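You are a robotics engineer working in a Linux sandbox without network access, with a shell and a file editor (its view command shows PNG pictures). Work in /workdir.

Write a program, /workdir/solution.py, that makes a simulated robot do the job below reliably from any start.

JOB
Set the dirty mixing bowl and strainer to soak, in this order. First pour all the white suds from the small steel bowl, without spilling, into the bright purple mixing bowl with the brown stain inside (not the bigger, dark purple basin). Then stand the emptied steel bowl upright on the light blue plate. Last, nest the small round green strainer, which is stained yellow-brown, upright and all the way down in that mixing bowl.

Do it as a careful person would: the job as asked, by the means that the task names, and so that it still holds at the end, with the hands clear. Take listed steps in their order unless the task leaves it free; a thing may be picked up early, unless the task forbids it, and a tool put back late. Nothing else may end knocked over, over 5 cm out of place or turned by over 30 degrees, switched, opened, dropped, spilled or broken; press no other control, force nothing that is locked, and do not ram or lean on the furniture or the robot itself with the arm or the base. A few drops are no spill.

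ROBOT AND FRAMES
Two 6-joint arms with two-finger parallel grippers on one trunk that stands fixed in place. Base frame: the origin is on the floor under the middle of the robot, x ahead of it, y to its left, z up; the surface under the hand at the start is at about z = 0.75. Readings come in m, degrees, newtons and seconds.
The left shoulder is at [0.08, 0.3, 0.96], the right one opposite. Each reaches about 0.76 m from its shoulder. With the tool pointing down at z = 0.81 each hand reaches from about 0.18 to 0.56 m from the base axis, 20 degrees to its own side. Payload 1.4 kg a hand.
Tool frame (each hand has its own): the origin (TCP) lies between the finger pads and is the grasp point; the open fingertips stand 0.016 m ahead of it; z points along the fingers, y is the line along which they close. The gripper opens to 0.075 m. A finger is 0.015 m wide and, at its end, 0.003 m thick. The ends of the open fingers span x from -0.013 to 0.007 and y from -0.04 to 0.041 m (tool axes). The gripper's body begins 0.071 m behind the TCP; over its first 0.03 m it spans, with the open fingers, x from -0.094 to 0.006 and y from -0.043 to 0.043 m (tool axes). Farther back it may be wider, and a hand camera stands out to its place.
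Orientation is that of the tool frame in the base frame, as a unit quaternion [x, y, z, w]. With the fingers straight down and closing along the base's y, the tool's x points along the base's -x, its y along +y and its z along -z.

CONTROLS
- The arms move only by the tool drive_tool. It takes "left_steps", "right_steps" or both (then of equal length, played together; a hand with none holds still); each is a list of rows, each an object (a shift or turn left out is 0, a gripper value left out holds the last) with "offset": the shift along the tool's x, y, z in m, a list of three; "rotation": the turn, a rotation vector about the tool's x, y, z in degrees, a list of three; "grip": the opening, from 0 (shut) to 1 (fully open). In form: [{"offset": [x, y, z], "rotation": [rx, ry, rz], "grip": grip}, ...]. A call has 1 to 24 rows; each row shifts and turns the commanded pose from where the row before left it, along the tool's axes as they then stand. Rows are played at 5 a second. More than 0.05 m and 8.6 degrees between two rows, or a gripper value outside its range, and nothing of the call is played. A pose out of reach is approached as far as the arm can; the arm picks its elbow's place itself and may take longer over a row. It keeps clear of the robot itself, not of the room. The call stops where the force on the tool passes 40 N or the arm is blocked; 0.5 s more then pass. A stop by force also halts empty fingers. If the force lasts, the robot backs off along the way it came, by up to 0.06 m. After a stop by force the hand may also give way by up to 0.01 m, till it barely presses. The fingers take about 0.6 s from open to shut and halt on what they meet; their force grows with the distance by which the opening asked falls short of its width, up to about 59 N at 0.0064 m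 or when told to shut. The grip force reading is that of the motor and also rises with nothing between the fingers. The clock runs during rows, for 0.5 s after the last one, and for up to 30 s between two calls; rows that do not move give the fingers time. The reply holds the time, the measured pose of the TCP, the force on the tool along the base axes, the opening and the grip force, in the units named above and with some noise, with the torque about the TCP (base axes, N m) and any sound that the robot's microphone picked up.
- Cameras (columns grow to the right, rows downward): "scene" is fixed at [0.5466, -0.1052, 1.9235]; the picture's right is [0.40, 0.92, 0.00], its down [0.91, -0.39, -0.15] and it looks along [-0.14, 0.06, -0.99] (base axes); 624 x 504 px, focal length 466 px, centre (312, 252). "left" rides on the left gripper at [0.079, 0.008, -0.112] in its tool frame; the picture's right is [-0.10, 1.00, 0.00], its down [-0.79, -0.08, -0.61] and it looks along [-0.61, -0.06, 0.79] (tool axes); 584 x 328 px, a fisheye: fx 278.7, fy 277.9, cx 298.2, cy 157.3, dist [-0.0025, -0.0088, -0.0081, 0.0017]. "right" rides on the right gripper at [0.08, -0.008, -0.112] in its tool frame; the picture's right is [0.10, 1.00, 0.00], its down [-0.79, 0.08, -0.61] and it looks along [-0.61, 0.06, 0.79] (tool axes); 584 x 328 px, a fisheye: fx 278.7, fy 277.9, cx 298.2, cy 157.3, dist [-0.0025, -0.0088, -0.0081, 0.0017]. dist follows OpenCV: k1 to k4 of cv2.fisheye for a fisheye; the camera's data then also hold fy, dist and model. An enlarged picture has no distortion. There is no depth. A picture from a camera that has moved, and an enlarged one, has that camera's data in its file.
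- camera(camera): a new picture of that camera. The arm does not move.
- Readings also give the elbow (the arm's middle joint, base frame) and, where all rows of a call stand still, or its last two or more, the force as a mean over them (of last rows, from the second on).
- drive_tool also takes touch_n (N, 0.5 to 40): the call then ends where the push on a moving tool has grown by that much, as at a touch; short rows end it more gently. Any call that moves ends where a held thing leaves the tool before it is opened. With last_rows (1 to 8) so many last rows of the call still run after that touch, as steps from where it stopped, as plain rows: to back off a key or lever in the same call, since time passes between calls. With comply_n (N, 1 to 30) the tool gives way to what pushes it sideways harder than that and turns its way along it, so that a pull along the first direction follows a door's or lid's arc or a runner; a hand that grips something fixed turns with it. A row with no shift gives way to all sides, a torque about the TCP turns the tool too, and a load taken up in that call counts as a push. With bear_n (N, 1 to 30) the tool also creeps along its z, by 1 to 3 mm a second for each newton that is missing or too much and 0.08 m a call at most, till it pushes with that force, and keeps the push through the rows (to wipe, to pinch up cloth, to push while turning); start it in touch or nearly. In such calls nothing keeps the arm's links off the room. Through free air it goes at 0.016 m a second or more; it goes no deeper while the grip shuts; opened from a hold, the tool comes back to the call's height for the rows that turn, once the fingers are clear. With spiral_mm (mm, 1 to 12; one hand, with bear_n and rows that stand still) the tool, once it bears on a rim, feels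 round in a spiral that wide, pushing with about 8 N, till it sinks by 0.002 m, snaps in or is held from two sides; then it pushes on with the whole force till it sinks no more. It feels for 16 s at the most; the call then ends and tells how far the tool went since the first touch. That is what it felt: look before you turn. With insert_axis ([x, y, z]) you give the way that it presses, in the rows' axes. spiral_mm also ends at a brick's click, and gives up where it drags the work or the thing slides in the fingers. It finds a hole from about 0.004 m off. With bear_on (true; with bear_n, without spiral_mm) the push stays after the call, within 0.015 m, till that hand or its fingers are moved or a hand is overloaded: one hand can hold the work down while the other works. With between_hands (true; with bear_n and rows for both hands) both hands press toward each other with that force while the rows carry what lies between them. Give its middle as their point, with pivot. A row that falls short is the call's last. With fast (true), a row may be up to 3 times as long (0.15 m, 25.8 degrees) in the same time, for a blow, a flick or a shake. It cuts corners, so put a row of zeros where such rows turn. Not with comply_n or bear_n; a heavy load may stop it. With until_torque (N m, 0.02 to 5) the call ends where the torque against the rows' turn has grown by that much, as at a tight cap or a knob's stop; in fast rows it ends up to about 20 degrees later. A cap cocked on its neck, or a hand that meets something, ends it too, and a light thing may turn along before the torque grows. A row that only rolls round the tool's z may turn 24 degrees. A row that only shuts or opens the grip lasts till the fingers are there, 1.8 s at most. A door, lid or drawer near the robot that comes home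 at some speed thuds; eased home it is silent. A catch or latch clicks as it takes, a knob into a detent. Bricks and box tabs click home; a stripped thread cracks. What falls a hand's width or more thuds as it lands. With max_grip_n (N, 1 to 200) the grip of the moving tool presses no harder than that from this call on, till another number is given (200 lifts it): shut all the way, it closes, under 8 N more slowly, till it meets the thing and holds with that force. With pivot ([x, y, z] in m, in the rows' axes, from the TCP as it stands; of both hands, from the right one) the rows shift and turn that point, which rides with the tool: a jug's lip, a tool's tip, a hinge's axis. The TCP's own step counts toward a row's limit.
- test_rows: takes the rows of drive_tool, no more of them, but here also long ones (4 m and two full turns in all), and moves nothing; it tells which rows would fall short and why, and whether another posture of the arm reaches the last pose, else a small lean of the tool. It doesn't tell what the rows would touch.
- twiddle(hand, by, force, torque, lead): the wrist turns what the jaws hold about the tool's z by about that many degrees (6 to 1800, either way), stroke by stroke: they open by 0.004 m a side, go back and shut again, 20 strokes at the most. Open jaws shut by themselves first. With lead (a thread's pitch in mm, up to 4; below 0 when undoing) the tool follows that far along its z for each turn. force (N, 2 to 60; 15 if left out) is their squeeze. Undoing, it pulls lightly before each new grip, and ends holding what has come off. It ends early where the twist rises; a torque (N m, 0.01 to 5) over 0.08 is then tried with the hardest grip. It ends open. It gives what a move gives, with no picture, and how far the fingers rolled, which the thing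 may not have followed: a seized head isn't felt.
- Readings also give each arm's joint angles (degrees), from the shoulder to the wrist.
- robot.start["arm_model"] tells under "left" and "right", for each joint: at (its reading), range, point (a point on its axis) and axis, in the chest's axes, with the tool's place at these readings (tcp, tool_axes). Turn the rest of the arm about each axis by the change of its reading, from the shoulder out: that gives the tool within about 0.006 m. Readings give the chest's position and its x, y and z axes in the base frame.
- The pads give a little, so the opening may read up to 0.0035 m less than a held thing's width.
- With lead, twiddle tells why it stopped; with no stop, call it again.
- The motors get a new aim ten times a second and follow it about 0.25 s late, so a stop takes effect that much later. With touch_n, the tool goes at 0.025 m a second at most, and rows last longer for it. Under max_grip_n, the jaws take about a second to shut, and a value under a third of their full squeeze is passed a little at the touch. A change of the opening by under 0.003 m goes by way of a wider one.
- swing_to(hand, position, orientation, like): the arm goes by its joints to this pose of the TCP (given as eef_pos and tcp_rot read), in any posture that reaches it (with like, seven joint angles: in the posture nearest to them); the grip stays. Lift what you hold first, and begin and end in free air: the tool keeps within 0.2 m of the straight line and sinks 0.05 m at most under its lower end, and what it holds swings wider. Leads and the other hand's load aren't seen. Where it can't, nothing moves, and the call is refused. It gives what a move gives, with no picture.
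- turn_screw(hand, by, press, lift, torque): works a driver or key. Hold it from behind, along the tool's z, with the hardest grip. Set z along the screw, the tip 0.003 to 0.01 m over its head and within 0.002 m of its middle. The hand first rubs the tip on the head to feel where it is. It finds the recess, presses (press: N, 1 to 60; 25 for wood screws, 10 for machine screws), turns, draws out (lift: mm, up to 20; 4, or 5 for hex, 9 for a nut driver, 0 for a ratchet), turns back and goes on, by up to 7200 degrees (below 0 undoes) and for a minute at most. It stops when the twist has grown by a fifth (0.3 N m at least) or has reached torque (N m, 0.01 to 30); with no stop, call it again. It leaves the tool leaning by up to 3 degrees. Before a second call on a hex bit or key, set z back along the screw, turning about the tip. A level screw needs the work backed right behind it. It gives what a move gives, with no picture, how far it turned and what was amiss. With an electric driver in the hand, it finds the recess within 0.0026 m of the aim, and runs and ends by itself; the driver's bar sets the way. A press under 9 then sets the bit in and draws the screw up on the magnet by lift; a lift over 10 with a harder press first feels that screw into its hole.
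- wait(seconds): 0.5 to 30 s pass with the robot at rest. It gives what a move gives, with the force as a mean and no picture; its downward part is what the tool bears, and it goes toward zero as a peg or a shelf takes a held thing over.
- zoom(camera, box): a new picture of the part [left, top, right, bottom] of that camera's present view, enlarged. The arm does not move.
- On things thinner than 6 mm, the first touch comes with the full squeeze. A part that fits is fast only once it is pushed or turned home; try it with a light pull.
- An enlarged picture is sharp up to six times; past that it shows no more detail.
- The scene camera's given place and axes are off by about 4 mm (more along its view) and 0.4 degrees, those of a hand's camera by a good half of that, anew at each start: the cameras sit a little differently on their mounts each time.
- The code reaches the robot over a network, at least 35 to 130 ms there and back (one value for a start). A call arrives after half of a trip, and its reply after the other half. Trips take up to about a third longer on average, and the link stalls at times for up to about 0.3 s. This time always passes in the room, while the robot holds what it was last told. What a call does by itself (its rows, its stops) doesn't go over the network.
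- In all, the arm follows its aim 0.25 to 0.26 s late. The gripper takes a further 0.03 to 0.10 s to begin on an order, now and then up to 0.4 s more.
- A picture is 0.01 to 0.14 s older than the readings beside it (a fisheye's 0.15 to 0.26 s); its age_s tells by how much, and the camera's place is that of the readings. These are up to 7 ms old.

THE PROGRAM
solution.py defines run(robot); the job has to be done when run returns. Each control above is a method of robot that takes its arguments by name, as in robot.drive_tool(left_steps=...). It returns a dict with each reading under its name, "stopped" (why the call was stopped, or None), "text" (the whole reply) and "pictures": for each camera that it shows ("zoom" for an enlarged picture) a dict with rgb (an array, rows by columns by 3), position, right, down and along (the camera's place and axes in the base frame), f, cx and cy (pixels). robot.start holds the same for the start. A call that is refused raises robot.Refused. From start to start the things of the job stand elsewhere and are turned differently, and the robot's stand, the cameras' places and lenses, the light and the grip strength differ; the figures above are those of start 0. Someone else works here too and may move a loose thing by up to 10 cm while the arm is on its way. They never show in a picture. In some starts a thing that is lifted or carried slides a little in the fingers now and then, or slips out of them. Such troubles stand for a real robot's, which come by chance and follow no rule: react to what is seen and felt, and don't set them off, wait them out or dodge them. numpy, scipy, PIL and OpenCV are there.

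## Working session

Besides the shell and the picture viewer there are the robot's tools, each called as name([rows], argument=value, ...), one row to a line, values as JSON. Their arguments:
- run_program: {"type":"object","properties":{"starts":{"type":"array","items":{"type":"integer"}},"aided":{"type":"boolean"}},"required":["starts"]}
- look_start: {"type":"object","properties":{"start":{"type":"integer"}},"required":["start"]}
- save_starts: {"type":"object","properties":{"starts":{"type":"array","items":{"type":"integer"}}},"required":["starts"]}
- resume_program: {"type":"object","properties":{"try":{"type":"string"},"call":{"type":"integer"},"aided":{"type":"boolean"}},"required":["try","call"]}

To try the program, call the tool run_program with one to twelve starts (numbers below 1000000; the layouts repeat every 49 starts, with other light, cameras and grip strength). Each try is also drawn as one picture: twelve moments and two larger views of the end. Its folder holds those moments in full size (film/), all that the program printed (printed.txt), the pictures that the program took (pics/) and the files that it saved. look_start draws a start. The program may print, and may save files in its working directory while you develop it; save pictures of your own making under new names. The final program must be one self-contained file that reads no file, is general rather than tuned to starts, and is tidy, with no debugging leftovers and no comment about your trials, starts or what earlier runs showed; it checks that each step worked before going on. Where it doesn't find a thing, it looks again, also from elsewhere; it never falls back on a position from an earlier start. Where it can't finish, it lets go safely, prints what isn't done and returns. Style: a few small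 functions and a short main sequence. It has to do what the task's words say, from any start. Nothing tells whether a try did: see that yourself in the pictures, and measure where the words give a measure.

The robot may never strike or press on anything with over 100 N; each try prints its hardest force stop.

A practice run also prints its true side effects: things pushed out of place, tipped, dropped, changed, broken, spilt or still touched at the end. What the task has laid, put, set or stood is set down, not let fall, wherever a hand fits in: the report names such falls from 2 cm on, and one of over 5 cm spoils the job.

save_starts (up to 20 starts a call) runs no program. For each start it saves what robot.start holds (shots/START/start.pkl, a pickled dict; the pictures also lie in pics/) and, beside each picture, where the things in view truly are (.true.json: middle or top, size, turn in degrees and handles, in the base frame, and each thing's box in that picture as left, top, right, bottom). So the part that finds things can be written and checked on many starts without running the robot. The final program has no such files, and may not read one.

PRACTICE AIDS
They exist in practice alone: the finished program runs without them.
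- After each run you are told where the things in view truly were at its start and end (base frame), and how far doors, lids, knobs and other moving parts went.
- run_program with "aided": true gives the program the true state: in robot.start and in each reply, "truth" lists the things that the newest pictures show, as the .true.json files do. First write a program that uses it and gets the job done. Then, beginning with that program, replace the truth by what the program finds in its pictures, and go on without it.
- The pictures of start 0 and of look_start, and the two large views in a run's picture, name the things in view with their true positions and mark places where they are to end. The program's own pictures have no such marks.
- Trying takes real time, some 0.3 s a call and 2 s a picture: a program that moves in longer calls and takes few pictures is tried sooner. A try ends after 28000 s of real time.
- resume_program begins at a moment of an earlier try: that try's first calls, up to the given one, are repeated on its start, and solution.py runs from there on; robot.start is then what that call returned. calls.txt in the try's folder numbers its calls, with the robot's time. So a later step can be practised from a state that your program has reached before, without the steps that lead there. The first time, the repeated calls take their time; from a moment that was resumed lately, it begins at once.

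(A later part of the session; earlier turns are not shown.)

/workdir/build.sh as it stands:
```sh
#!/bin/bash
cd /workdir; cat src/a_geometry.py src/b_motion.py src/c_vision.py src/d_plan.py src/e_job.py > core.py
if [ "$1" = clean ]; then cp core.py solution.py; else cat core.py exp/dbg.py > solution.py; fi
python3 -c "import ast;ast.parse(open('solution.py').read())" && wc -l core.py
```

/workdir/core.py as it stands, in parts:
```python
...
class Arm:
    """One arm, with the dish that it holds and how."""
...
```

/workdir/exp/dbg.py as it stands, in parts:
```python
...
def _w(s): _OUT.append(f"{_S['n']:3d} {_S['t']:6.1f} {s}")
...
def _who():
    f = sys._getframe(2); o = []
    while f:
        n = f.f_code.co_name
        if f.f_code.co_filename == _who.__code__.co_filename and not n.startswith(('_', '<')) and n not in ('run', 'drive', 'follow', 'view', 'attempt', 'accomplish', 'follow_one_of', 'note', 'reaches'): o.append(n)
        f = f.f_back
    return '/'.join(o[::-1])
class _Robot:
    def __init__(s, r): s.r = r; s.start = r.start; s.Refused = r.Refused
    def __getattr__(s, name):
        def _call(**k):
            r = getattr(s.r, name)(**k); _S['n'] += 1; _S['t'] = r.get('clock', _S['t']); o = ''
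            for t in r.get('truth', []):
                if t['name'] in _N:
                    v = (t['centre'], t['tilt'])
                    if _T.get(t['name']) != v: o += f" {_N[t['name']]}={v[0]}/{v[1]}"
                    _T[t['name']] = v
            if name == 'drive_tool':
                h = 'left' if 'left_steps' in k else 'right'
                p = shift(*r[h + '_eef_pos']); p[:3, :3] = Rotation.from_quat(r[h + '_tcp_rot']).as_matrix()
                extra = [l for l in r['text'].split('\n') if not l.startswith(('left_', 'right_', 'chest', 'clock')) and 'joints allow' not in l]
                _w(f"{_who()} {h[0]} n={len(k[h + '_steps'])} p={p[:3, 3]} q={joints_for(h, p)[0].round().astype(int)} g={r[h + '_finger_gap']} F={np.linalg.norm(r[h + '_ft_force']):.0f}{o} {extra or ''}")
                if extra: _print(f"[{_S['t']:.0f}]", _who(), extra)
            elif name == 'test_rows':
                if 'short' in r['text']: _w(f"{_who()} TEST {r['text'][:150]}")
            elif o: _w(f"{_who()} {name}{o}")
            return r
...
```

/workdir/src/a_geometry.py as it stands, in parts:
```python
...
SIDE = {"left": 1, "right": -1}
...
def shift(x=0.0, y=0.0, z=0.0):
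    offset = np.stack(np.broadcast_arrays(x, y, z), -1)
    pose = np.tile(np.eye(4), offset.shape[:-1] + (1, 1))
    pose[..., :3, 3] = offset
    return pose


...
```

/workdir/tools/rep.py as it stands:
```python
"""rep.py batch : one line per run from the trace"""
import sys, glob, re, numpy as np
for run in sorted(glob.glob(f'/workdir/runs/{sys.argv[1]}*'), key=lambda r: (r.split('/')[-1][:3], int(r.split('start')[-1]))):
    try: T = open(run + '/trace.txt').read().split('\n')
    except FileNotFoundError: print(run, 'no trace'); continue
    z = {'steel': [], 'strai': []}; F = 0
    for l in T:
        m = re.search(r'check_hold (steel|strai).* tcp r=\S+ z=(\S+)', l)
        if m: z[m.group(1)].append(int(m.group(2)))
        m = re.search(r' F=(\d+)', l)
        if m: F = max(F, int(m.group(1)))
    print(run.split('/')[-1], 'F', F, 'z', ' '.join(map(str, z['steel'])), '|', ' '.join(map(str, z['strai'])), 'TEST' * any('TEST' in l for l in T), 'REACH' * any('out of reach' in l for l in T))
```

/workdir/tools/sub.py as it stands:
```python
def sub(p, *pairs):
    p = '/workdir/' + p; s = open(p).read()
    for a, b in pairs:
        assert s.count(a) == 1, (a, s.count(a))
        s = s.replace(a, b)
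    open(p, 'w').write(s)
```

View /workdir/runs/013_start2/film.png

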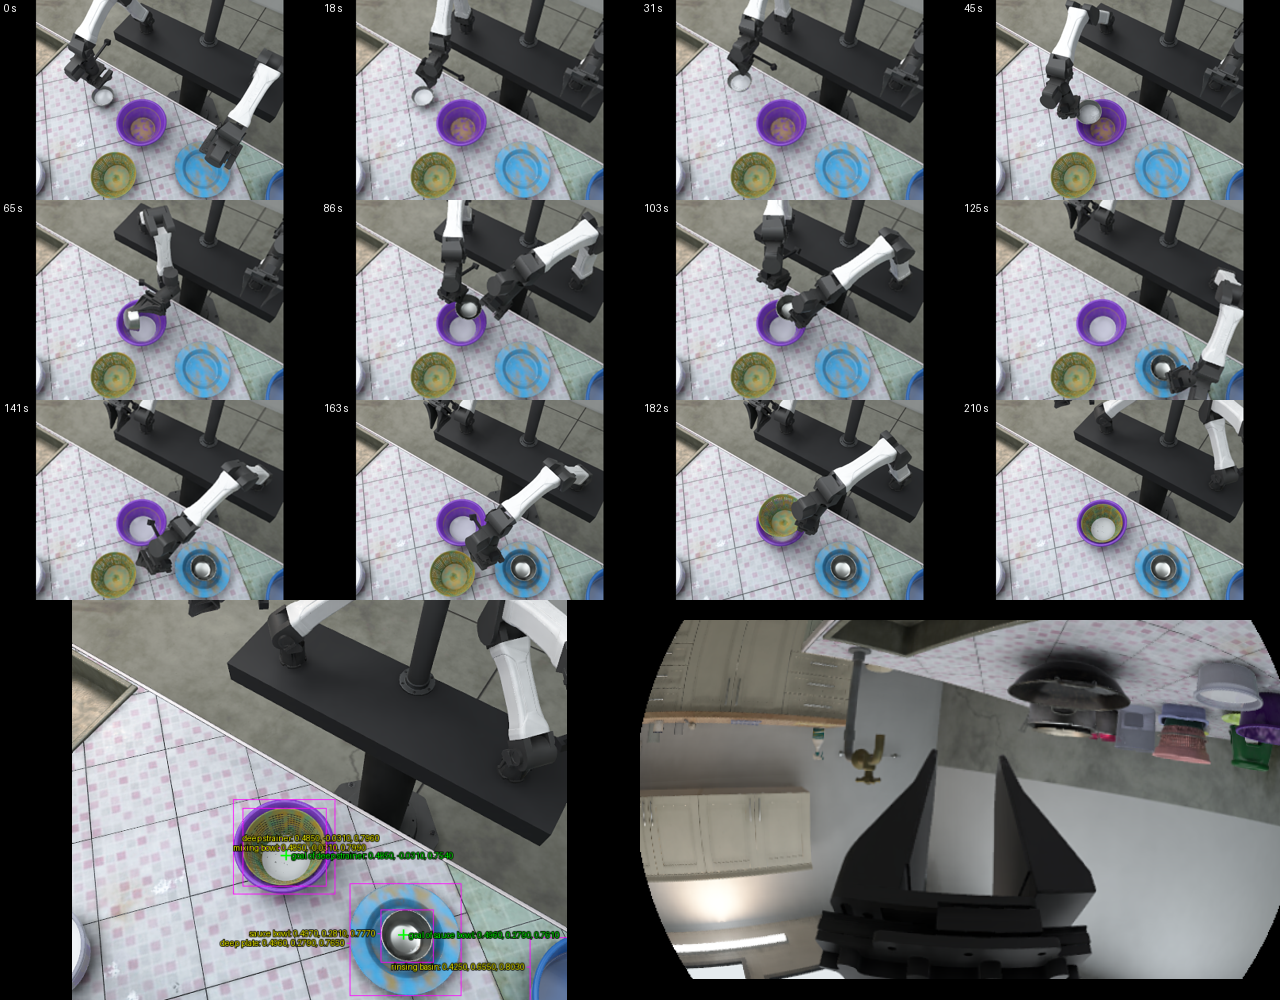

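```bash
cd /workdir && cat tools/sub.py && python3 - <<'E'
import sys; sys.path.insert(0,'tools')
from sub import sub
sub('exp/dbg.py',
("""not l.startswith(('left_', 'right_', 'chest', 'clock')) and""","""not l.startswith(('left_', 'right_', 'chest', 'clock', 'stops so far')) and"""),
("""                _w(f"{_who()} {h[0]} n=""","""                for row in k[h + '_steps']:
                    d = shift(*row.get('offset', (0, 0, 0))); d[:3, :3] = Rotation.from_rotvec(row.get('rotation', (0, 0, 0)), degrees=True).as_matrix(); s.cmd[h] = s.cmd[h] @ d
                if r['stopped']: s.cmd[h] = p.copy()
                o = f" lag={(1000 * (s.cmd[h] - p)[:3, 3]).round().astype(int)}/{Rotation.from_matrix(s.cmd[h][:3, :3] @ p[:3, :3].T).as_rotvec(degrees=True).round().astype(int)}" + o
                _w(f"{_who()} {h[0]} n="""),
("""s.Refused = r.Refused
""","""s.Refused = r.Refused; s.cmd = {h: Arm(r, h).pose for h in SIDE}
"""))
E
./build.sh
```

```text
def sub(p, *pairs):
    p = '/workdir/' + p; s = open(p).read()
    for a, b in pairs:
        assert s.count(a) == 1, (a, s.count(a))
        s = s.replace(a, b)
    open(p, 'w').write(s)
800 core.py
```

run_program(starts=[30,31,32,33,34,35,36,37,38,39,40,45], aided=true)

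```text
start 30: the program ran to its end; ended at 165 s after 129 calls; force stops 0; side effects: none; picture: runs/014_start30/film.png
truly, at the start (base frame, m): sauce bowl middle [0.467, -0.192, 0.773], turned 127.0 degrees; mixing bowl middle [0.464, 0.039, 0.799], turned 98.0 degrees; deep plate middle [0.533, 0.315, 0.765], turned -178.0 degrees; deep strainer middle [0.772, 0.026, 0.792], turned -98.0 degrees; purple bowl top [0.464, 0.039, 0.754], turned 98.0 degrees; rinsing basin middle [0.475, 0.705, 0.803], turned -90.0 degrees
truly, at the end (base frame, m): sauce bowl middle [0.538, 0.313, 0.777], turned 175.0 degrees; mixing bowl middle [0.459, 0.048, 0.799], turned 98.0 degrees; deep plate middle [0.533, 0.315, 0.765], turned -178.0 degrees; deep strainer middle [0.458, 0.049, 0.797], turned -113.0 degrees; purple bowl top [0.459, 0.048, 0.754], turned 98.0 degrees
[66] white 0.6583333333333333 stain 0.0
[109] seated [ 0.004 -0.001  0.021] [ 0.483 -0.266]
[159] seated [ 0.001 -0.    -0.006] [ 1.512 -0.835]
[165] Done.

start 31: the program ran to its end; ended at 203 s after 147 calls; force stops 0; side effects: none; picture: runs/014_start31/film.png
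truly, at the start (base frame, m): sauce bowl middle [0.418, -0.262, 0.773], turned 21.0 degrees; mixing bowl middle [0.454, 0.001, 0.799], turned 86.0 degrees; deep plate middle [0.437, 0.296, 0.765], turned 78.0 degrees; deep strainer middle [0.716, 0.025, 0.792], turned 59.0 degrees; purple bowl top [0.454, 0.001, 0.754], turned 86.0 degrees; rinsing basin middle [0.425, 0.655, 0.803], turned -90.0 degrees
truly, at the end (base frame, m): sauce bowl middle [0.438, 0.302, 0.777], turned 46.0 degrees; mixing bowl middle [0.454, 0.001, 0.799], turned 84.0 degrees; deep plate middle [0.437, 0.296, 0.765], turned 78.0 degrees; deep strainer middle [0.454, 0.001, 0.796], turned -11.0 degrees; purple bowl top [0.454, 0.001, 0.754], turned 84.0 degrees
[64] white 0.9166666666666666 stain 0.0
[113] seated [-0.001  0.007  0.021] [-0.645  0.68 ]
[133] Mishap: the hand does not see the strainer where it should be
[192] seated [-0.     0.    -0.006] [ 1.427 -1.615]
[203] Done.

start 32: the program ran to its end; ended at 174 s after 135 calls; force stops 0; side effects: none; picture: runs/014_start32/film.png
truly, at the start (base frame, m): sauce bowl middle [0.525, -0.39, 0.773], turned -180.0 degrees; mixing bowl middle [0.422, -0.113, 0.799], turned 0.0 degrees; deep plate middle [0.436, 0.277, 0.765], turned -91.0 degrees; deep strainer middle [0.728, -0.029, 0.792], turned 76.0 degrees; purple bowl top [0.422, -0.113, 0.754], turned 0.0 degrees; rinsing basin middle [0.425, 0.605, 0.803], turned -90.0 degrees
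truly, at the end (base frame, m): sauce bowl middle [0.435, 0.277, 0.777], turned -170.0 degrees; mixing bowl middle [0.427, -0.118, 0.799], turned -3.0 degrees; deep plate middle [0.436, 0.277, 0.765], turned -91.0 degrees; deep strainer middle [0.427, -0.118, 0.796], turned 107.0 degrees; purple bowl top [0.427, -0.118, 0.754], turned -3.0 degrees; rinsing basin middle [0.425, 0.605, 0.803], turned -90.0 degrees
[66] white 0.7083333333333334 stain 0.0
[109] seated [-0.001  0.001  0.021] [-0.1    0.324]
[168] seated [ 0.001 -0.001 -0.006] [1.674 1.412]
[174] Done.

start 33: the program ran to its end; ended at 170 s after 128 calls; force stops 0; side effects: none; picture: runs/014_start33/film.png
truly, at the start (base frame, m): sauce bowl middle [0.495, -0.198, 0.773], turned -4.0 degrees; mixing bowl middle [0.48, -0.01, 0.799], turned -90.0 degrees; deep plate middle [0.461, 0.286, 0.765], turned 39.0 degrees; deep strainer middle [0.699, -0.062, 0.792], turned 6.0 degrees; purple bowl top [0.48, -0.01, 0.754], turned -90.0 degrees; rinsing basin middle [0.425, 0.655, 0.803], turned -90.0 degrees
truly, at the end (base frame, m): sauce bowl middle [0.463, 0.294, 0.777], turned -20.0 degrees; mixing bowl middle [0.478, -0.011, 0.799], turned -89.0 degrees; deep plate middle [0.461, 0.286, 0.765], turned 39.0 degrees; deep strainer middle [0.477, -0.011, 0.796], turned 4.0 degrees; purple bowl top [0.478, -0.011, 0.754], turned -89.0 degrees
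[63] white 0.6583333333333333 stain 0.0
[110] seated [0.001 0.01  0.022] [-0.186  0.441]
[164] seated [ 0.001 -0.002 -0.007] [ 1.924 -0.983]
[170] Done.

start 34: the program ran to its end; ended at 170 s after 128 calls; force stops 0; side effects: none; picture: runs/014_start34/film.png
truly, at the start (base frame, m): sauce bowl middle [0.525, -0.293, 0.773], turned 131.0 degrees; mixing bowl middle [0.478, -0.069, 0.799], turned 164.0 degrees; deep plate middle [0.472, 0.258, 0.765], turned 78.0 degrees; deep strainer middle [0.774, 0.016, 0.792], turned -89.0 degrees; purple bowl top [0.478, -0.069, 0.754], turned 164.0 degrees; rinsing basin middle [0.475, 0.605, 0.803], turned -90.0 degrees
truly, at the end (base frame, m): sauce bowl middle [0.473, 0.257, 0.777], turned 136.0 degrees; mixing bowl middle [0.476, -0.068, 0.799], turned 165.0 degrees; deep plate middle [0.472, 0.258, 0.765], turned 78.0 degrees; deep strainer middle [0.477, -0.068, 0.796], turned -82.0 degrees; purple bowl top [0.476, -0.068, 0.754], turned 165.0 degrees
[66] white 0.6 stain 0.0
[108] seated [ 0.001 -0.     0.022] [-0.189 -0.105]
[162] seated [ 0.     0.002 -0.004] [ 0.475 -2.59 ]
[170] Done.

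start 35: the program ran to its end; ended at 187 s after 141 calls; force stops 0; side effects: none; picture: runs/014_start35/film.png
truly, at the start (base frame, m): sauce bowl middle [0.492, -0.254, 0.773], turned 132.0 degrees; mixing bowl middle [0.414, -0.032, 0.799], turned 173.0 degrees; deep plate middle [0.45, 0.265, 0.765], turned -65.0 degrees; deep strainer middle [0.713, -0.084, 0.792], turned -115.0 degrees; purple bowl top [0.414, -0.032, 0.754], turned 173.0 degrees; rinsing basin middle [0.475, 0.605, 0.803], turned -90.0 degrees
truly, at the end (base frame, m): sauce bowl middle [0.449, 0.272, 0.777], turned 132.0 degrees; mixing bowl middle [0.419, -0.031, 0.799], turned 174.0 degrees; deep plate middle [0.45, 0.265, 0.765], turned -65.0 degrees; deep strainer middle [0.419, -0.031, 0.796], turned -96.0 degrees; purple bowl top [0.419, -0.031, 0.754], turned 174.0 degrees; rinsing basin middle [0.475, 0.605, 0.803], turned -90.0 degrees
[61] white 0.275 stain 0.0
[110] seated [0.    0.007 0.021] [ 0.259 -0.063]
[124] Mishap: the strainer has been moved
[177] seated [-0.    -0.001 -0.005] [1.564 1.529]
[187] Done.

start 36: the program ran to its end; ended at 170 s after 129 calls; force stops 0; side effects: none; picture: runs/014_start36/film.png
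truly, at the start (base frame, m): sauce bowl middle [0.568, -0.257, 0.773], turned 62.0 degrees; mixing bowl middle [0.434, -0.052, 0.799], turned 82.0 degrees; deep plate middle [0.556, 0.293, 0.765], turned -82.0 degrees; deep strainer middle [0.736, -0.04, 0.792], turned 162.0 degrees; purple bowl top [0.434, -0.052, 0.754], turned 82.0 degrees; rinsing basin middle [0.475, 0.605, 0.803], turned -90.0 degrees
truly, at the end (base frame, m): sauce bowl middle [0.554, 0.301, 0.777], turned 74.0 degrees; mixing bowl middle [0.435, -0.052, 0.799], turned 82.0 degrees; deep plate middle [0.556, 0.293, 0.765], turned -82.0 degrees; deep strainer middle [0.436, -0.052, 0.796], turned -166.0 degrees; purple bowl top [0.435, -0.052, 0.754], turned 82.0 degrees
[63] white 0.8833333333333333 stain 0.0
[110] seated [-0.002  0.009  0.021] [0.087 0.206]
[164] seated [ 0.    -0.002 -0.006] [1.946 0.333]
[170] Done.

start 37: the program ran to its end; ended at 159 s after 118 calls; force stops 0; side effects: none; picture: runs/014_start37/film.png
truly, at the start (base frame, m): sauce bowl middle [0.451, 0.03, 0.773], turned -62.0 degrees; mixing bowl middle [0.308, 0.247, 0.799], turned 142.0 degrees; deep plate middle [0.103, 0.504, 0.765], turned 154.0 degrees; deep strainer middle [0.496, 0.51, 0.792], turned 50.0 degrees; purple bowl top [0.308, 0.247, 0.754], turned 142.0 degrees; scouring pad middle [0.671, 0.608, 0.761]
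truly, at the end (base frame, m): sauce bowl middle [0.104, 0.506, 0.777], turned 19.0 degrees; mixing bowl middle [0.316, 0.224, 0.799], turned 155.0 degrees; deep plate middle [0.103, 0.504, 0.765], turned 154.0 degrees; deep strainer middle [0.317, 0.225, 0.796], turned 22.0 degrees; purple bowl top [0.316, 0.224, 0.754], turned 155.0 degrees
[74] white 0.65 stain 0.0
[95] seated [0.002 0.003 0.021] [-0.187 -0.205]
[152] seated [-0.004 -0.006  0.009] [-2.626 -1.696]
[159] Done.

start 38: the program ran to its end; ended at 173 s after 136 calls; force stops 0; side effects: none; picture: runs/014_start38/film.png
truly, at the start (base frame, m): sauce bowl middle [0.491, -0.36, 0.773], turned 44.0 degrees; mixing bowl middle [0.402, -0.107, 0.799], turned 127.0 degrees; deep plate middle [0.479, 0.311, 0.765], turned 5.0 degrees; deep strainer middle [0.718, 0.042, 0.792], turned 81.0 degrees; purple bowl top [0.402, -0.107, 0.754], turned 127.0 degrees; rinsing basin middle [0.425, 0.655, 0.803], turned -90.0 degrees
truly, at the end (base frame, m): sauce bowl middle [0.482, 0.318, 0.777], turned 52.0 degrees; mixing bowl middle [0.401, -0.107, 0.799], turned 127.0 degrees; deep plate middle [0.479, 0.311, 0.765], turned 5.0 degrees; deep strainer middle [0.4, -0.107, 0.796], turned 37.0 degrees; purple bowl top [0.401, -0.107, 0.754], turned 127.0 degrees
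[61] white 0.75 stain 0.0
[107] seated [0.003 0.007 0.021] [0.354 0.049]
[167] seated [ 0.002  0.001 -0.007] [ 1.542 -0.363]
[173] Done.

start 39: the program ran to its end; ended at 173 s after 138 calls; force stops 0; side effects: none; picture: runs/014_start39/film.png
truly, at the start (base frame, m): sauce bowl middle [0.451, -0.238, 0.773], turned -53.0 degrees; mixing bowl middle [0.457, -0.028, 0.799], turned -99.0 degrees; deep plate middle [0.375, 0.274, 0.765], turned 9.0 degrees; deep strainer middle [0.735, 0.006, 0.792], turned -103.0 degrees; purple bowl top [0.457, -0.028, 0.754], turned -99.0 degrees; rinsing basin middle [0.425, 0.655, 0.803], turned -90.0 degrees
truly, at the end (base frame, m): sauce bowl middle [0.378, 0.268, 0.777], turned -60.0 degrees; mixing bowl middle [0.457, -0.026, 0.799], turned -98.0 degrees; deep plate middle [0.375, 0.274, 0.765], turned 9.0 degrees; deep strainer middle [0.457, -0.025, 0.797], turned -155.0 degrees; purple bowl top [0.457, -0.026, 0.754], turned -98.0 degrees
[69] white 0.7916666666666666 stain 0.0
[117] seated [ 0.005 -0.005  0.021] [ 0.089 -0.031]
[167] seated [ 0.001 -0.001 -0.006] [ 0.846 -2.037]
[173] Done.

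start 40: the program ran to its end; ended at 166 s after 129 calls; force stops 0; side effects: none; picture: runs/014_start40/film.png
truly, at the start (base frame, m): sauce bowl middle [0.362, -0.299, 0.773], turned 108.0 degrees; mixing bowl middle [0.48, -0.06, 0.799], turned -90.0 degrees; deep plate middle [0.43, 0.266, 0.765], turned 109.0 degrees; deep strainer middle [0.68, 0.03, 0.792], turned -90.0 degrees; purple bowl top [0.48, -0.06, 0.754], turned -90.0 degrees; rinsing basin middle [0.425, 0.605, 0.803], turned -90.0 degrees
truly, at the end (base frame, m): sauce bowl middle [0.429, 0.263, 0.777], turned 25.0 degrees; mixing bowl middle [0.478, -0.055, 0.799], turned -89.0 degrees; deep plate middle [0.43, 0.266, 0.765], turned 109.0 degrees; deep strainer middle [0.479, -0.054, 0.796], turned -133.0 degrees; purple bowl top [0.478, -0.055, 0.754], turned -89.0 degrees; rinsing basin middle [0.425, 0.605, 0.803], turned -90.0 degrees
[60] white 1.0 stain 0.0
[104] seated [-0.    -0.002  0.021] [-0.034 -0.302]
[160] seated [ 0.003  0.001 -0.007] [ 1.254 -0.08 ]
[166] Done.

start 45: the program ran to its end; ended at 147 s after 107 calls; force stops 0; side effects: none; picture: runs/014_start45/film.png
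truly, at the start (base frame, m): sauce bowl middle [0.485, 0.086, 0.773], turned 85.0 degrees; mixing bowl middle [0.296, 0.262, 0.799], turned -16.0 degrees; deep plate middle [0.091, 0.493, 0.765], turned -58.0 degrees; deep strainer middle [0.535, 0.501, 0.792], turned -128.0 degrees; purple bowl top [0.296, 0.262, 0.754], turned -16.0 degrees; scouring pad middle [0.636, 0.643, 0.761]
truly, at the end (base frame, m): sauce bowl middle [0.094, 0.495, 0.777], turned 158.0 degrees; mixing bowl middle [0.294, 0.267, 0.799], turned -17.0 degrees; deep plate middle [0.091, 0.493, 0.765], turned -58.0 degrees; deep strainer middle [0.294, 0.267, 0.796], turned 165.0 degrees; purple bowl top [0.294, 0.267, 0.754], turned -17.0 degrees
[64] white 0.25 stain 0.0
[87] seated [-0.002  0.001  0.025] [ 1.345 -0.461]
[140] seated [ 0.002 -0.    -0.007] [ 0.543 -1.106]
[147] Done.
```

```bash
cd /workdir && cut -c1-250 runs/014_start37/trace.txt | grep -A60 "nest_strainer/take/open" | head -70; python3 tools/rep.py 014
```

```text
 75  105.9 nest_strainer/take/open l n=2 p=[0.268 0.3   1.071] q=[ -2 -58 132  44   2   0] g=0.0449 F=1 lag=[1 0 0]/[ 0 -1  0] 
 76  109.7 nest_strainer/take l n=16 p=[0.415 0.566 0.906] q=[ 45  32  82  47 -20 -10] g=0.0449 F=4 lag=[ 1  2 -2]/[-1  0  1] 
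 77  109.7     nest_strainer/take/check_unmoved/search steel bowl 0.59 [0.118 0.506]
 77  109.7     nest_strainer/take/check_unmoved/search mixing bowl 0.94 [0.316 0.25 ]
 77  109.7     nest_strainer/take/check_unmoved/search plate 0.29 [0.115 0.506]
 77  109.7     nest_strainer/take/check_unmoved/search strainer 0.90 [0.504 0.513]
 78  109.7     #25 sight strainer 0.67 d=[-20.  17.   6.] dn=[-6. -6.] n=[-6. -6.] tcp r=76 z=69
 79  113.4 nest_strainer/take/pinch/move l n=8 p=[0.402 0.583 0.856] q=[ 48  31  97  27 -21  -9] g=0.0449 F=3 lag=[0 2 6]/[ 1 -1  0] 
 80  114.6 nest_strainer/take/pinch/move l n=3 p=[0.402 0.583 0.864] q=[ 48  29  98  27 -21  -7] g=0.0449 F=4 lag=[0 2 5]/[ 1 -1  0] 
 81  114.6     #26 sight strainer 0.63 d=[-5. -4.  1.] dn=[ 0. -0.] n=[-6. -7.] tcp r=96 z=25
 82  116.6 nest_strainer/take/pinch/move l n=6 p=[0.416 0.584 0.846] q=[ 47  32  99  22 -21  -9] g=0.0449 F=3 lag=[ 1 -1 -5]/[0 1 0] 
 83  118.0 nest_strainer/take/pinch/move l n=4 p=[0.416 0.582 0.833] q=[ 46  34  99  21 -19  -9] g=0.0449 F=5 lag=[ 1  0 -4]/[0 1 0] 
 84  118.0     #27 sight strainer 0.62 d=[-2. -7. -1.] dn=[-0. -1.] n=[-6. -7.] tcp r=87 z=-6
 85  119.5 nest_strainer/take/pinch/move l n=3 p=[0.414 0.574 0.828] q=[ 46  34 100  21 -19 -10] g=0.0449 F=3 lag=[1 1 3]/[1 0 0] 
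 86  120.7 nest_strainer/take/pinch/move l n=3 p=[0.413 0.574 0.83 ] q=[ 46  33 101  20 -19 -10] g=0.0449 F=4 lag=[2 1 7]/[ 1 -1  0] 
 87  121.8 nest_strainer/take/pinch/move l n=3 p=[0.414 0.575 0.834] q=[ 46  32 101  20 -19 -10] g=0.0449 F=2 lag=[1 1 7]/[ 1 -1  0] 
 88  121.8     #28 sight strainer 0.67 d=[ 1. -0.  3.] dn=[-0.  0.] n=[-6. -7.] tcp r=85 z=-7
 89  123.5 nest_strainer/take/pinch/shut l n=2 p=[0.415 0.576 0.835] q=[ 46  32 101  19 -19 -10] g=0.0038 F=3 lag=[0 1 5]/[1 0 0] str=[0.495, 0.511, 0.793]/1 
 91  125.4 nest_strainer/take/rise l n=6 p=[0.412 0.572 0.864] q=[ 46  29  99  26 -19 -10] g=0.0038 F=3 lag=[ 4  4 11]/[ 1 -1  0] str=[0.491, 0.509, 0.821]/1 
 92  125.4     #29 check_hold strainer 0.64 d=[2. 0. 2.] dn=[ 0. -0.] n=[-5. -7.] tcp r=82 z=-6
 94  128.5 nest_strainer/take/rise l n=11 p=[0.412 0.572 0.96 ] q=[ 46  24  84  46 -19 -10] g=0.0038 F=3 lag=[ 2  2 11]/[ 1 -1  0] str=[0.491, 0.509, 0.916]/1 
 95  128.5     #30 check_hold strainer 0.64 d=[ 0. -0. -0.] dn=[ 0. -0.] n=[-5. -6.] tcp r=82 z=-5
 97  132.4 nest_strainer/set_down/travel l n=15 p=[0.348 0.332 0.969] q=[ 16   9  98  70 -25  33] g=0.0038 F=3 lag=[-2 -3  1]/[-1  0  0] str=[0.325, 0.249, 0.939]/8 
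 98  132.4     #31 check_hold strainer 0.45 d=[-1. -0. -0.] dn=[0. 0.] n=[-1. -1.] tcp r=83 z=-5
 99  132.4     nest_strainer/set_down/line_up/check_unmoved/search steel bowl 0.70 [0.112 0.513]
 99  132.4     nest_strainer/set_down/line_up/check_unmoved/search mixing bowl 0.40 [0.316 0.252]
 99  132.4     nest_strainer/set_down/line_up/check_unmoved/search plate 0.38 [0.116 0.505]
 99  132.4     #32 line_up strainer 0.65 d=[ -1. -10.   1.] dn=[-0. -2.] n=[ 1. -2.] tcp r=10 z=-1
 99  132.4     #31 sight mixing bowl 0.24 d=[10.  1. -3.] dn=[-4. -1.] n=[-4. -1.] tcp r=12 z=127
 99  132.4     #31 sight mixing bowl 0.24 d=[10.  2.  2.] dn=[-1. -0.] n=[-1. -0.] tcp r=8 z=122
100  136.8 nest_strainer/set_down/move l n=10 p=[0.341 0.333 0.92 ] q=[ 17  10 109  60 -26  35] g=0.0038 F=1 lag=[ 0 -1 -2]/[-1  0  0] str=[0.316, 0.248, 0.892]/8 
101  137.9 nest_strainer/set_down/move l n=3 p=[0.342 0.336 0.915] q=[ 17  11 109  59 -26  35] g=0.0038 F=2 lag=[ 1 -1 -1]/[-1  0  0] str=[0.319, 0.25, 0.888]/8 
102  137.9     #33 check_hold strainer 0.46 d=[-0.  0. -0.] dn=[-0. -0.] n=[-1. -1.] tcp r=84 z=-5
102  137.9     #33 sight mixing bowl 0.17 d=[ 4.  2. -8.] dn=[-3. -1.] n=[-3. -1.] tcp r=6 z=80
102  137.9     #33 sight mixing bowl 0.15 d=[-8.  1. -5.] dn=[ 1. -0.] n=[-0. -0.] tcp r=6 z=75
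103  141.2 nest_strainer/set_down/move l n=10 p=[0.34  0.335 0.864] q=[ 18  13 118  46 -26  35] g=0.0038 F=2 lag=[-1 -2 -1]/[-1  0  0] str=[0.317, 0.249, 0.836]/7 
104  141.2     #34 check_hold strainer 0.52 d=[ 1. -0. -0.] dn=[ 0. -0.] n=[-2. -0.] tcp r=83 z=-5
104  141.2     #34 sight mixing bowl 0.19 d=[ 0. -2. -5.] dn=[-4.  9.] n=[-4.  9.] tcp r=7 z=24
104  141.2     #34 sight mixing bowl 0.14 d=[-9. -1. -3.] dn=[-1.  2.] n=[-3.  1.] tcp r=12 z=31
105  143.5 nest_strainer/set_down/move l n=6 p=[0.335 0.33  0.841] q=[ 22  18 122  42 -36  40] g=0.0038 F=2 lag=[-1  0 -4]/[-1  1  0] str=[0.316, 0.238, 0.829]/11 
106  144.7 nest_strainer/set_down/move l n=3 p=[0.335 0.331 0.839] q=[ 22  18 121  42 -37  41] g=0.0038 F=4 lag=[-1  1 -4]/[0 1 0] mix=[0.309, 0.248, 0.8]/1 str=[0.316, 0.239, 0.828]/12 
107  144.7     #35 check_hold strainer 0.56 d=[-1. -1. -1.] dn=[-1.  0.] n=[-5.  9.] tcp r=84 z=-5
107  144.7     #35 sight mixing bowl 0.20 d=[ 0. -3. -4.] dn=[-6. 12.] n=[-6. 12.] tcp r=2 z=11
107  144.7     #35 sight mixing bowl 0.20 d=[-1. -0.  1.] dn=[-2.  3.] n=[-6. 11.] tcp r=2 z=11
108  146.7 nest_strainer/set_down/move l n=4 p=[0.336 0.334 0.835] q=[ 24  20 121  42 -39  42] g=0.0038 F=9 lag=[ -1  -3 -12]/[ 0  0 -1] mix=[0.312, 0.249, 0.802]/4 str=[0.319, 0.241, 0.829]/15 
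109  148.1 nest_strainer/set_down/move l n=4 p=[0.336 0.328 0.823] q=[ 24  22 122  40 -41  43] g=0.0038 F=8 lag=[-2  0 -8]/[ 1  0 -1] mix=[0.318, 0.238, 0.811]/16 str=[0.319, 0.236, 0.82]/17 
110  148.1     #36 check_hold strainer 0.54 d=[ 0. -0.  1.] dn=[ 0. -0.] n=[-5. 13.] tcp r=84 z=-5
111  149.5 nest_strainer/set_down/let_go/open l n=2 p=[0.337 0.328 0.82 ] q=[ 23  22 123  38 -40  43] g=0.0078 F=4 lag=[-2  0 -5]/[ 1  1 -1] mix=[0.313, 0.241, 0.813]/19 str=[0.312, 0.242, 0.816]/16 
112  152.3 nest_strainer/set_down/let_go l n=11 p=[0.327 0.346 0.851] q=[ 27  20 118  50 -40  49] g=0.0081 F=4 lag=[1 3 6]/[1 0 0] mix=[0.321, 0.249, 0.799]/0 str=[0.315, 0.252, 0.835]/8 
113  152.3     #37 sight mixing bowl 0.19 d=[7. 1. 2.] dn=[-2.  0.] n=[-7. 12.] tcp r=90 z=23
113  152.3     #37 sight strainer 0.38 d=[-4. -6. 18.] dn=[-3. -2.] n=[-10.  10.] tcp r=97 z=10
113  152.3 ## seated [-0.004 -0.006  0.009] [-2.626 -1.696]
115  155.5 nest_strainer/set_down/rise l n=10 p=[0.33  0.275 0.903] q=[ 14   6 121  49 -39  31] g=0.0081 F=4 lag=[-2 -2  2]/[0 0 0] mix=[0.317, 0.228, 0.799]/0 str=[0.315, 0.191, 0.88]/6 
117  158.8 rests_on/survey/park/travel l n=13 p=[0.266 0.298 1.072] q=[  0 -58 132  44   0   0] g=0.0078 F=3 lag=[2 0 0]/[0 0 0] mix=[0.316, 0.224, 0.799]/0 str=[0.317, 0.225, 0.796]/0 
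118  158.8     rests_on/survey/search steel bowl 0.77 [0.114 0.511]
118  158.8     rests_on/survey/search mixing bowl 0.94 [0.324 0.228]
118  158.8     rests_on/survey/search plate 0.51 [0.115 0.505]
118  158.8     rests_on/survey/search strainer 0.92 [0.325 0.23 ]
118  158.8 ## Done.
014_start30 F 8 z -14 -13 -13 -12 -11 -11 -16 -15 -15 -15 -15 | -3 -4 -2 -1 -1 -1 -2  
014_start31 F 12 z -15 -12 -13 -12 -9 -12 -10 -8 -7 -8 -8 | -7 -8 -5 -5 -5 -6 -5  
014_start32 F 9 z -14 -12 -11 -10 -8 -9 -14 -14 -14 -15 -15 | -3 -3 -3 -2 -3 -2 -1  
014_start33 F 9 z -11 -11 -11 -10 -7 -8 -13 -11 -10 -9 -9 | -3 -2 -2 -2 -2 -3 -2  
014_start34 F 10 z -14 -14 -11 -10 -9 -10 -14 -12 -12 -12 -12 | -7 -8 -9 -8 -8 -8 -7  
014_start35 F 9 z -14 -10 -11 -11 -9 -11 -11 -9 -10 -9 -9 | -4 -4 -4 -4 -4 -3 -3  
014_start36 F 11 z -11 -11 -10 -8 -5 -6 -13 -11 -10 -11 -10 | -6 -7 -6 -6 -6 -6 -6  
014_start37 F 14 z -12 -13 -13 -13 -13 -12 -12 -11 -12 | -6 -5 -5 -5 -5 -5 -5  
014_start38 F 8 z -12 -9 -10 -8 -6 -10 -9 -10 -10 -11 -11 | -3 -3 -1 -2 -2 -2 -2  
014_start39 F 12 z -11 -11 -9 -9 -5 -7 -15 -16 -15 -16 -15 | -3 -2 -5 -4 -4 -4 -5  
014_start40 F 13 z -9 -7 -7 -7 -3 -6 -18 -16 -16 -16 -16 | -5 -8 -4 -5 -4 -4 -5  
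014_start45 F 7 z -14 -13 -11 -10 -8 -6 -8 -7 -7 | -4 -3 2 3 5 4 4  
```

```bash
cd /workdir && cut -c1-250 runs/014_start30/trace.txt | grep "lag=" | sed -e 's/ g=.*lag/ lag/' | cut -c1-170
```

```text
  2    3.1 rise l n=7 p=[0.397 0.302 0.93 ] q=[ 0 25 85 70  1  0] lag=[2 0 6]/[ 0 -1  0] 
  4    5.1 rise r n=7 p=[ 0.396 -0.303  0.928] q=[ 0 25 85 70  0  0] lag=[2 0 7]/[ 0 -1  0] 
  6    8.3 pour_suds/survey/park/travel l n=13 p=[0.266 0.301 1.074] q=[  0 -59 132  44   0   0] lag=[ 3  0 -1]/[0 0 0] 
  8   11.7 pour_suds/survey/park/travel r n=14 p=[ 0.268 -0.301  1.074] q=[  0 -58 132  43   0   0] lag=[1 1 0]/[0 0 0] 
 11   14.1 pour_suds/take/open r n=2 p=[ 0.267 -0.301  1.074] q=[  0 -59 133  43   0   0] lag=[1 1 0]/[0 0 0] 
 12   17.6 pour_suds/take r n=15 p=[ 0.389 -0.188  0.847] q=[ 32  12 129  23 -42  92] lag=[2 0 0]/[0 0 0] 
 15   21.0 pour_suds/take/pinch/move r n=7 p=[ 0.413 -0.198  0.815] q=[ 29  20 130  12 -42  88] lag=[-3 -1 -3]/[0 0 0] 
 16   22.1 pour_suds/take/pinch/move r n=3 p=[ 0.408 -0.199  0.811] q=[ 29  19 131  11 -42  88] lag=[-3  0 -2]/[0 0 0] 
 18   24.4 pour_suds/take/pinch/move r n=7 p=[ 0.424 -0.217  0.786] q=[ 25  25 131   2 -41  83] lag=[ 1  1 -3]/[0 0 0] 
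 19   25.5 pour_suds/take/pinch/move r n=3 p=[ 0.426 -0.217  0.784] q=[ 24  26 131   2 -41  83] lag=[ 3  3 -1]/[0 0 0] 
 20   26.7 pour_suds/take/pinch/move r n=3 p=[ 0.431 -0.214  0.786] q=[ 24  26 130   2 -40  82] lag=[ 0  1 -1]/[0 1 0] 
 22   28.0 pour_suds/take/pinch/move r n=3 p=[ 0.429 -0.219  0.783] q=[ 24  26 131   0 -41  82] lag=[ 0 -1 -1]/[0 0 0] 
 24   29.6 pour_suds/take/pinch/shut r n=2 p=[ 0.429 -0.22   0.783] q=[ 24  26 131   0 -41  82] lag=[ 0  0 -1]/[0 0 0] steel=[0.465, -0.197, 0.773]/0 
 26   31.4 pour_suds/take/rise r n=6 p=[ 0.42  -0.224  0.806] q=[ 24  21 130   8 -41  82] lag=[ 9  4 12]/[ 1 -2  0] steel=[0.455, -0.201, 0.794]/3 
 29   34.3 pour_suds/take/rise r n=11 p=[ 0.417 -0.225  0.899] q=[ 24   7 122  30 -41  81] lag=[ 8  4 13]/[ 1 -3  0] steel=[0.452, -0.203, 0.887]/3 
 32   40.0 pour_suds/bring_to_pour r n=24 p=[ 0.515 -0.069  0.939] q=[20 29 85 27 21 -3] lag=[4 2 6]/[ 1 -1  0] steel=[0.488, -0.036, 0.929]/3 
 33   41.9 pour_suds/bring_to_pour r n=7 p=[ 0.536 -0.049  0.927] q=[ 20  42  66  40  30 -18] lag=[1 4 6]/[1 0 1] steel=[0.5, -0.024, 0.916]/3 
 37   45.0 pour_suds/bring_to_pour r n=5 p=[ 0.543 -0.035  0.914] q=[ 21  50  53  48  32 -21] lag=[-1  7  4]/[2 0 1] steel=[0.507, -0.015, 0.905]/3 
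 40   51.6 pour_suds r n=24 p=[ 0.522 -0.012  0.946] q=[ 38  40  65  40 -12 -30] lag=[ 3  2 14]/[ 1 -2  0] steel=[0.497, -0.005, 0.908]/45 
 41   53.1 pour_suds r n=5 p=[ 0.52  -0.007  0.95 ] q=[ 40  40  66  39 -17 -31] lag=[ 1  2 13]/[ 1 -2  0] steel=[0.497, -0.002, 0.91]/50 
 42   58.3 pour_suds r n=23 p=[0.472 0.053 0.99 ] q=[ 59  46  75   8 -68 -60] lag=[-2  1 -4]/[-1  0  0] steel=[0.478, 0.033, 0.947]/102 
 45   65.6 pour_suds r n=20 p=[ 0.538 -0.034  0.913] q=[ 21  49  55  47  31 -21] lag=[ 1  2 -3]/[1 0 0] steel=[0.501, -0.013, 0.903]/4 
 49   69.9 stand_on_plate/hand_over/travel r n=9 p=[ 0.451 -0.063  0.949] q=[ 26  15 102  22  11  14] lag=[1 3 8]/[ 1 -1  0] steel=[0.432, -0.026, 0.94]/3 
 51   71.2 stand_on_plate/hand_over/open l n=2 p=[0.266 0.3   1.072] q=[  0 -59 132  44   0   0] lag=[3 0 1]/[ 0 -1  0] 
 53   74.4 stand_on_plate/hand_over/travel l n=13 p=[0.41  0.063 1.016] q=[-33   9  92  44   6 -37] lag=[ 1 -1 -3]/[0 0 0] 
 55   76.9 stand_on_plate/hand_over/pinch/move l n=9 p=[0.415 0.017 0.992] q=[-37  13  94  35   5 -44] lag=[-1 -3 -4]/[0 1 0] steel=[0.432, -0.025, 0.94]/3 
 56   78.1 stand_on_plate/hand_over/pinch/move l n=3 p=[0.413 0.015 0.99 ] q=[-37  13  95  35   5 -44] lag=[-1 -2 -3]/[0 0 0] 
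 58   80.2 stand_on_plate/hand_over/pinch/move l n=7 p=[0.426 0.002 0.964] q=[-37  17  95  29   5 -44] lag=[-1 -2 -5]/[0 0 0] 
 59   81.4 stand_on_plate/hand_over/pinch/move l n=3 p=[0.427 0.002 0.962] q=[-37  17  95  29   5 -43] lag=[ 0 -2 -5]/[0 0 0] 
 61   82.9 stand_on_plate/hand_over/pinch/shut l n=2 p=[0.426 0.003 0.959] q=[-37  18  95  29   5 -42] lag=[ 1 -3 -2]/[-1  0  1] steel=[0.432, -0.027, 0.94]/3 
 62   84.1 stand_on_plate/hand_over/open r n=2 p=[ 0.451 -0.062  0.95 ] q=[ 26  15 102  21  10  14] lag=[0 3 7]/[ 1 -1  0] steel=[0.432, -0.03, 0.94]/5 
 63   86.4 stand_on_plate/hand_over r n=9 p=[ 0.416 -0.089  1.004] q=[ 25   3 104  31  11  14] lag=[-1 -2  3]/[0 0 0] 
 65   89.4 stand_on_plate/hand_over/park/travel r n=12 p=[ 0.271 -0.302  1.077] q=[ -2 -57 132  43   2   0] lag=[-3 -2 -6]/[0 1 0] 
 68   93.4 stand_on_plate/set_down/travel l n=16 p=[0.543 0.348 0.848] q=[ 14  45  75  43 -33  33] lag=[ 4 -1 -2]/[-1  0  0] steel=[0.523, 0.303, 0.836]/5 
 71   97.0 stand_on_plate/set_down/move l n=7 p=[0.562 0.354 0.821] q=[ 15  50  73  38 -36  38] lag=[ 2  1 -2]/[-1  0  0] steel=[0.54, 0.31, 0.807]/1 
 72   98.1 stand_on_plate/set_down/move l n=3 p=[0.563 0.356 0.82 ] q=[ 15  50  73  38 -36  39] lag=[0 1 1]/[-1  0  0] steel=[0.541, 0.312, 0.805]/1 
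 74  100.2 stand_on_plate/set_down/move l n=5 p=[0.559 0.357 0.808] q=[ 15  51  74  38 -36  43] lag=[-1  0 -3]/[0 0 0] steel=[0.535, 0.314, 0.794]/1 
 75  101.4 stand_on_plate/set_down/move l n=3 p=[0.557 0.356 0.806] q=[ 15  52  74  38 -36  43] lag=[ 0  0 -4]/[0 0 0] steel=[0.533, 0.315, 0.792]/1 
 77  103.4 stand_on_plate/set_down/move l n=5 p=[0.561 0.355 0.792] q=[ 15  53  75  34 -36  40] lag=[-2 -1 -6]/[0 1 0] steel=[0.538, 0.314, 0.779]/1 
 78  104.6 stand_on_plate/set_down/move l n=3 p=[0.561 0.355 0.791] q=[ 15  53  75  34 -36  39] lag=[-3 -2 -6]/[0 1 0] steel=[0.538, 0.313, 0.778]/1 
 80  106.0 stand_on_plate/set_down/let_go/open l n=2 p=[0.56  0.355 0.79 ] q=[ 15  53  75  34 -36  39] lag=[-2 -2 -6]/[0 1 0] steel=[0.538, 0.313, 0.777]/0 
 81  108.7 stand_on_plate/set_down/let_go l n=11 p=[0.543 0.368 0.817] q=[ 17  50  74  42 -36  42] lag=[2 3 9]/[ 0 -1  0] 
 84  111.0 stand_on_plate/set_down/rise l n=7 p=[0.557 0.376 0.879] q=[ 17  49  62  54 -36  42] lag=[-1  3 -3]/[-1  0  0] 
 86  115.0 rests_on/survey/park/travel l n=17 p=[0.268 0.304 1.07 ] q=[  3 -58 133  43  -3   1] lag=[ 1  1 -1]/[0 0 0] 
 90  118.5 nest_strainer/take/open l n=2 p=[0.268 0.304 1.07 ] q=[  4 -58 133  43  -3   1] lag=[ 1  1 -1]/[0 0 0] 
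 91  123.3 nest_strainer/take l n=21 p=[0.655 0.09  0.891] q=[-12  50  75   5 -14 -79] lag=[ 1 -5 -4]/[-1  0  0] 
 94  126.7 nest_strainer/take/pinch/move l n=7 p=[0.682 0.074 0.868] q=[-13  58  71  -5 -14 -81] lag=[ 1 -4 -5]/[-1  0  0] 
 96  128.7 nest_strainer/take/pinch/move l n=6 p=[0.704 0.057 0.852] q=[-14  66  59  -3 -14 -82] lag=[-1 -1 -9]/[0 1 0] str=[0.777, 0.023, 0.792]/0 
 97  129.9 nest_strainer/take/pinch/move l n=3 p=[0.704 0.059 0.85 ] q=[-14  66  58  -2 -14 -81] lag=[ -2   1 -11]/[0 1 0] 
 98  131.0 nest_strainer/take/pinch/move l n=3 p=[0.702 0.059 0.845] q=[-14  66  59  -2 -14 -81] lag=[-2  2 -8]/[0 1 0] 
100  132.6 nest_strainer/take/pinch/shut l n=2 p=[0.702 0.06  0.843] q=[-14  66  59  -2 -13 -81] lag=[-2  1 -6]/[0 1 0] str=[0.791, 0.03, 0.833]/29 
102  134.5 nest_strainer/take/rise l n=6 p=[0.696 0.062 0.852] q=[-14  64  59   3 -13 -81] lag=[ 5 -1 21]/[-1 -2  0] str=[0.784, 0.032, 0.836]/27 
105  137.5 nest_strainer/take/rise l n=11 p=[0.696 0.062 0.944] q=[-14  58  48  20 -13 -81] lag=[ 1  0 23]/[-1 -2  0] str=[0.784, 0.032, 0.927]/26 
108  141.0 nest_strainer/set_down/travel l n=13 p=[0.408 0.102 0.972] q=[-19  16  93  52 -14 -55] lag=[-3 -2  5]/[-1 -1 -1] str=[0.462, 0.049, 0.923]/4 
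111  145.2 nest_strainer/set_down/move l n=11 p=[0.414 0.093 0.918] q=[-19  17 104  36 -15 -55] lag=[-1 -3 -2]/[-1  0  0] str=[0.469, 0.038, 0.873]/1 
112  146.5 nest_strainer/set_down/move l n=4 p=[0.414 0.093 0.911] q=[-19  18 104  35 -15 -55] lag=[ 0 -2 -3]/[-1  0  0] str=[0.469, 0.037, 0.866]/1 
114  149.2 nest_strainer/set_down/move l n=8 p=[0.41  0.093 0.87 ] q=[-19  23 108  30 -16 -55] lag=[ 1 -2 -2]/[-1  0  0] str=[0.462, 0.035, 0.823]/3 
116  151.4 nest_strainer/set_down/move l n=5 p=[0.411 0.094 0.85 ] q=[-19  22 116  17 -16 -55] lag=[1 1 0]/[0 0 0] str=[0.467, 0.035, 0.809]/3 
117  152.5 nest_strainer/set_down/move l n=3 p=[0.411 0.095 0.85 ] q=[-19  22 117  16 -17 -55] lag=[1 3 2]/[ 0 -1  0] mix=[0.463, 0.039, 0.799]/0 str=[0.466, 0.035, 0.809
119  154.2 nest_strainer/set_down/move l n=3 p=[0.411 0.096 0.849] q=[-18  22 117  16 -17 -55] lag=[-1  6 -2]/[1 0 1] mix=[0.463, 0.039, 0.799]/1 
120  155.3 nest_strainer/set_down/move l n=3 p=[0.41  0.097 0.849] q=[-19  22 117  16 -16 -55] lag=[-3  9 -5]/[2 1 1] mix=[0.463, 0.04, 0.8]/1 str=[0.466, 0.036, 0.808]/3
122  156.5 nest_strainer/set_down/let_go/open l n=2 p=[0.409 0.098 0.848] q=[-18  22 117  16 -16 -54] lag=[-1  7 -4]/[1 1 1] mix=[0.462, 0.042, 0.802]/4 str=[0.463, 0.039
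123  159.3 nest_strainer/set_down/let_go l n=11 p=[0.395 0.117 0.884] q=[-17  15 116  27 -16 -53] lag=[3 1 5]/[ 0 -1  0] mix=[0.459, 0.048, 0.799]/0 str=[0.458, 0.049, 0.
126  161.7 nest_strainer/set_down/rise l n=7 p=[0.394 0.116 0.932] q=[-17  11 109  37 -16 -53] lag=[2 1 7]/[ 0 -1  0] 
128  165.1 rests_on/survey/park/travel l n=14 p=[0.27  0.299 1.077] q=[  0 -58 132  43   0   0] lag=[-1  2 -3]/[0 0 0] 
```

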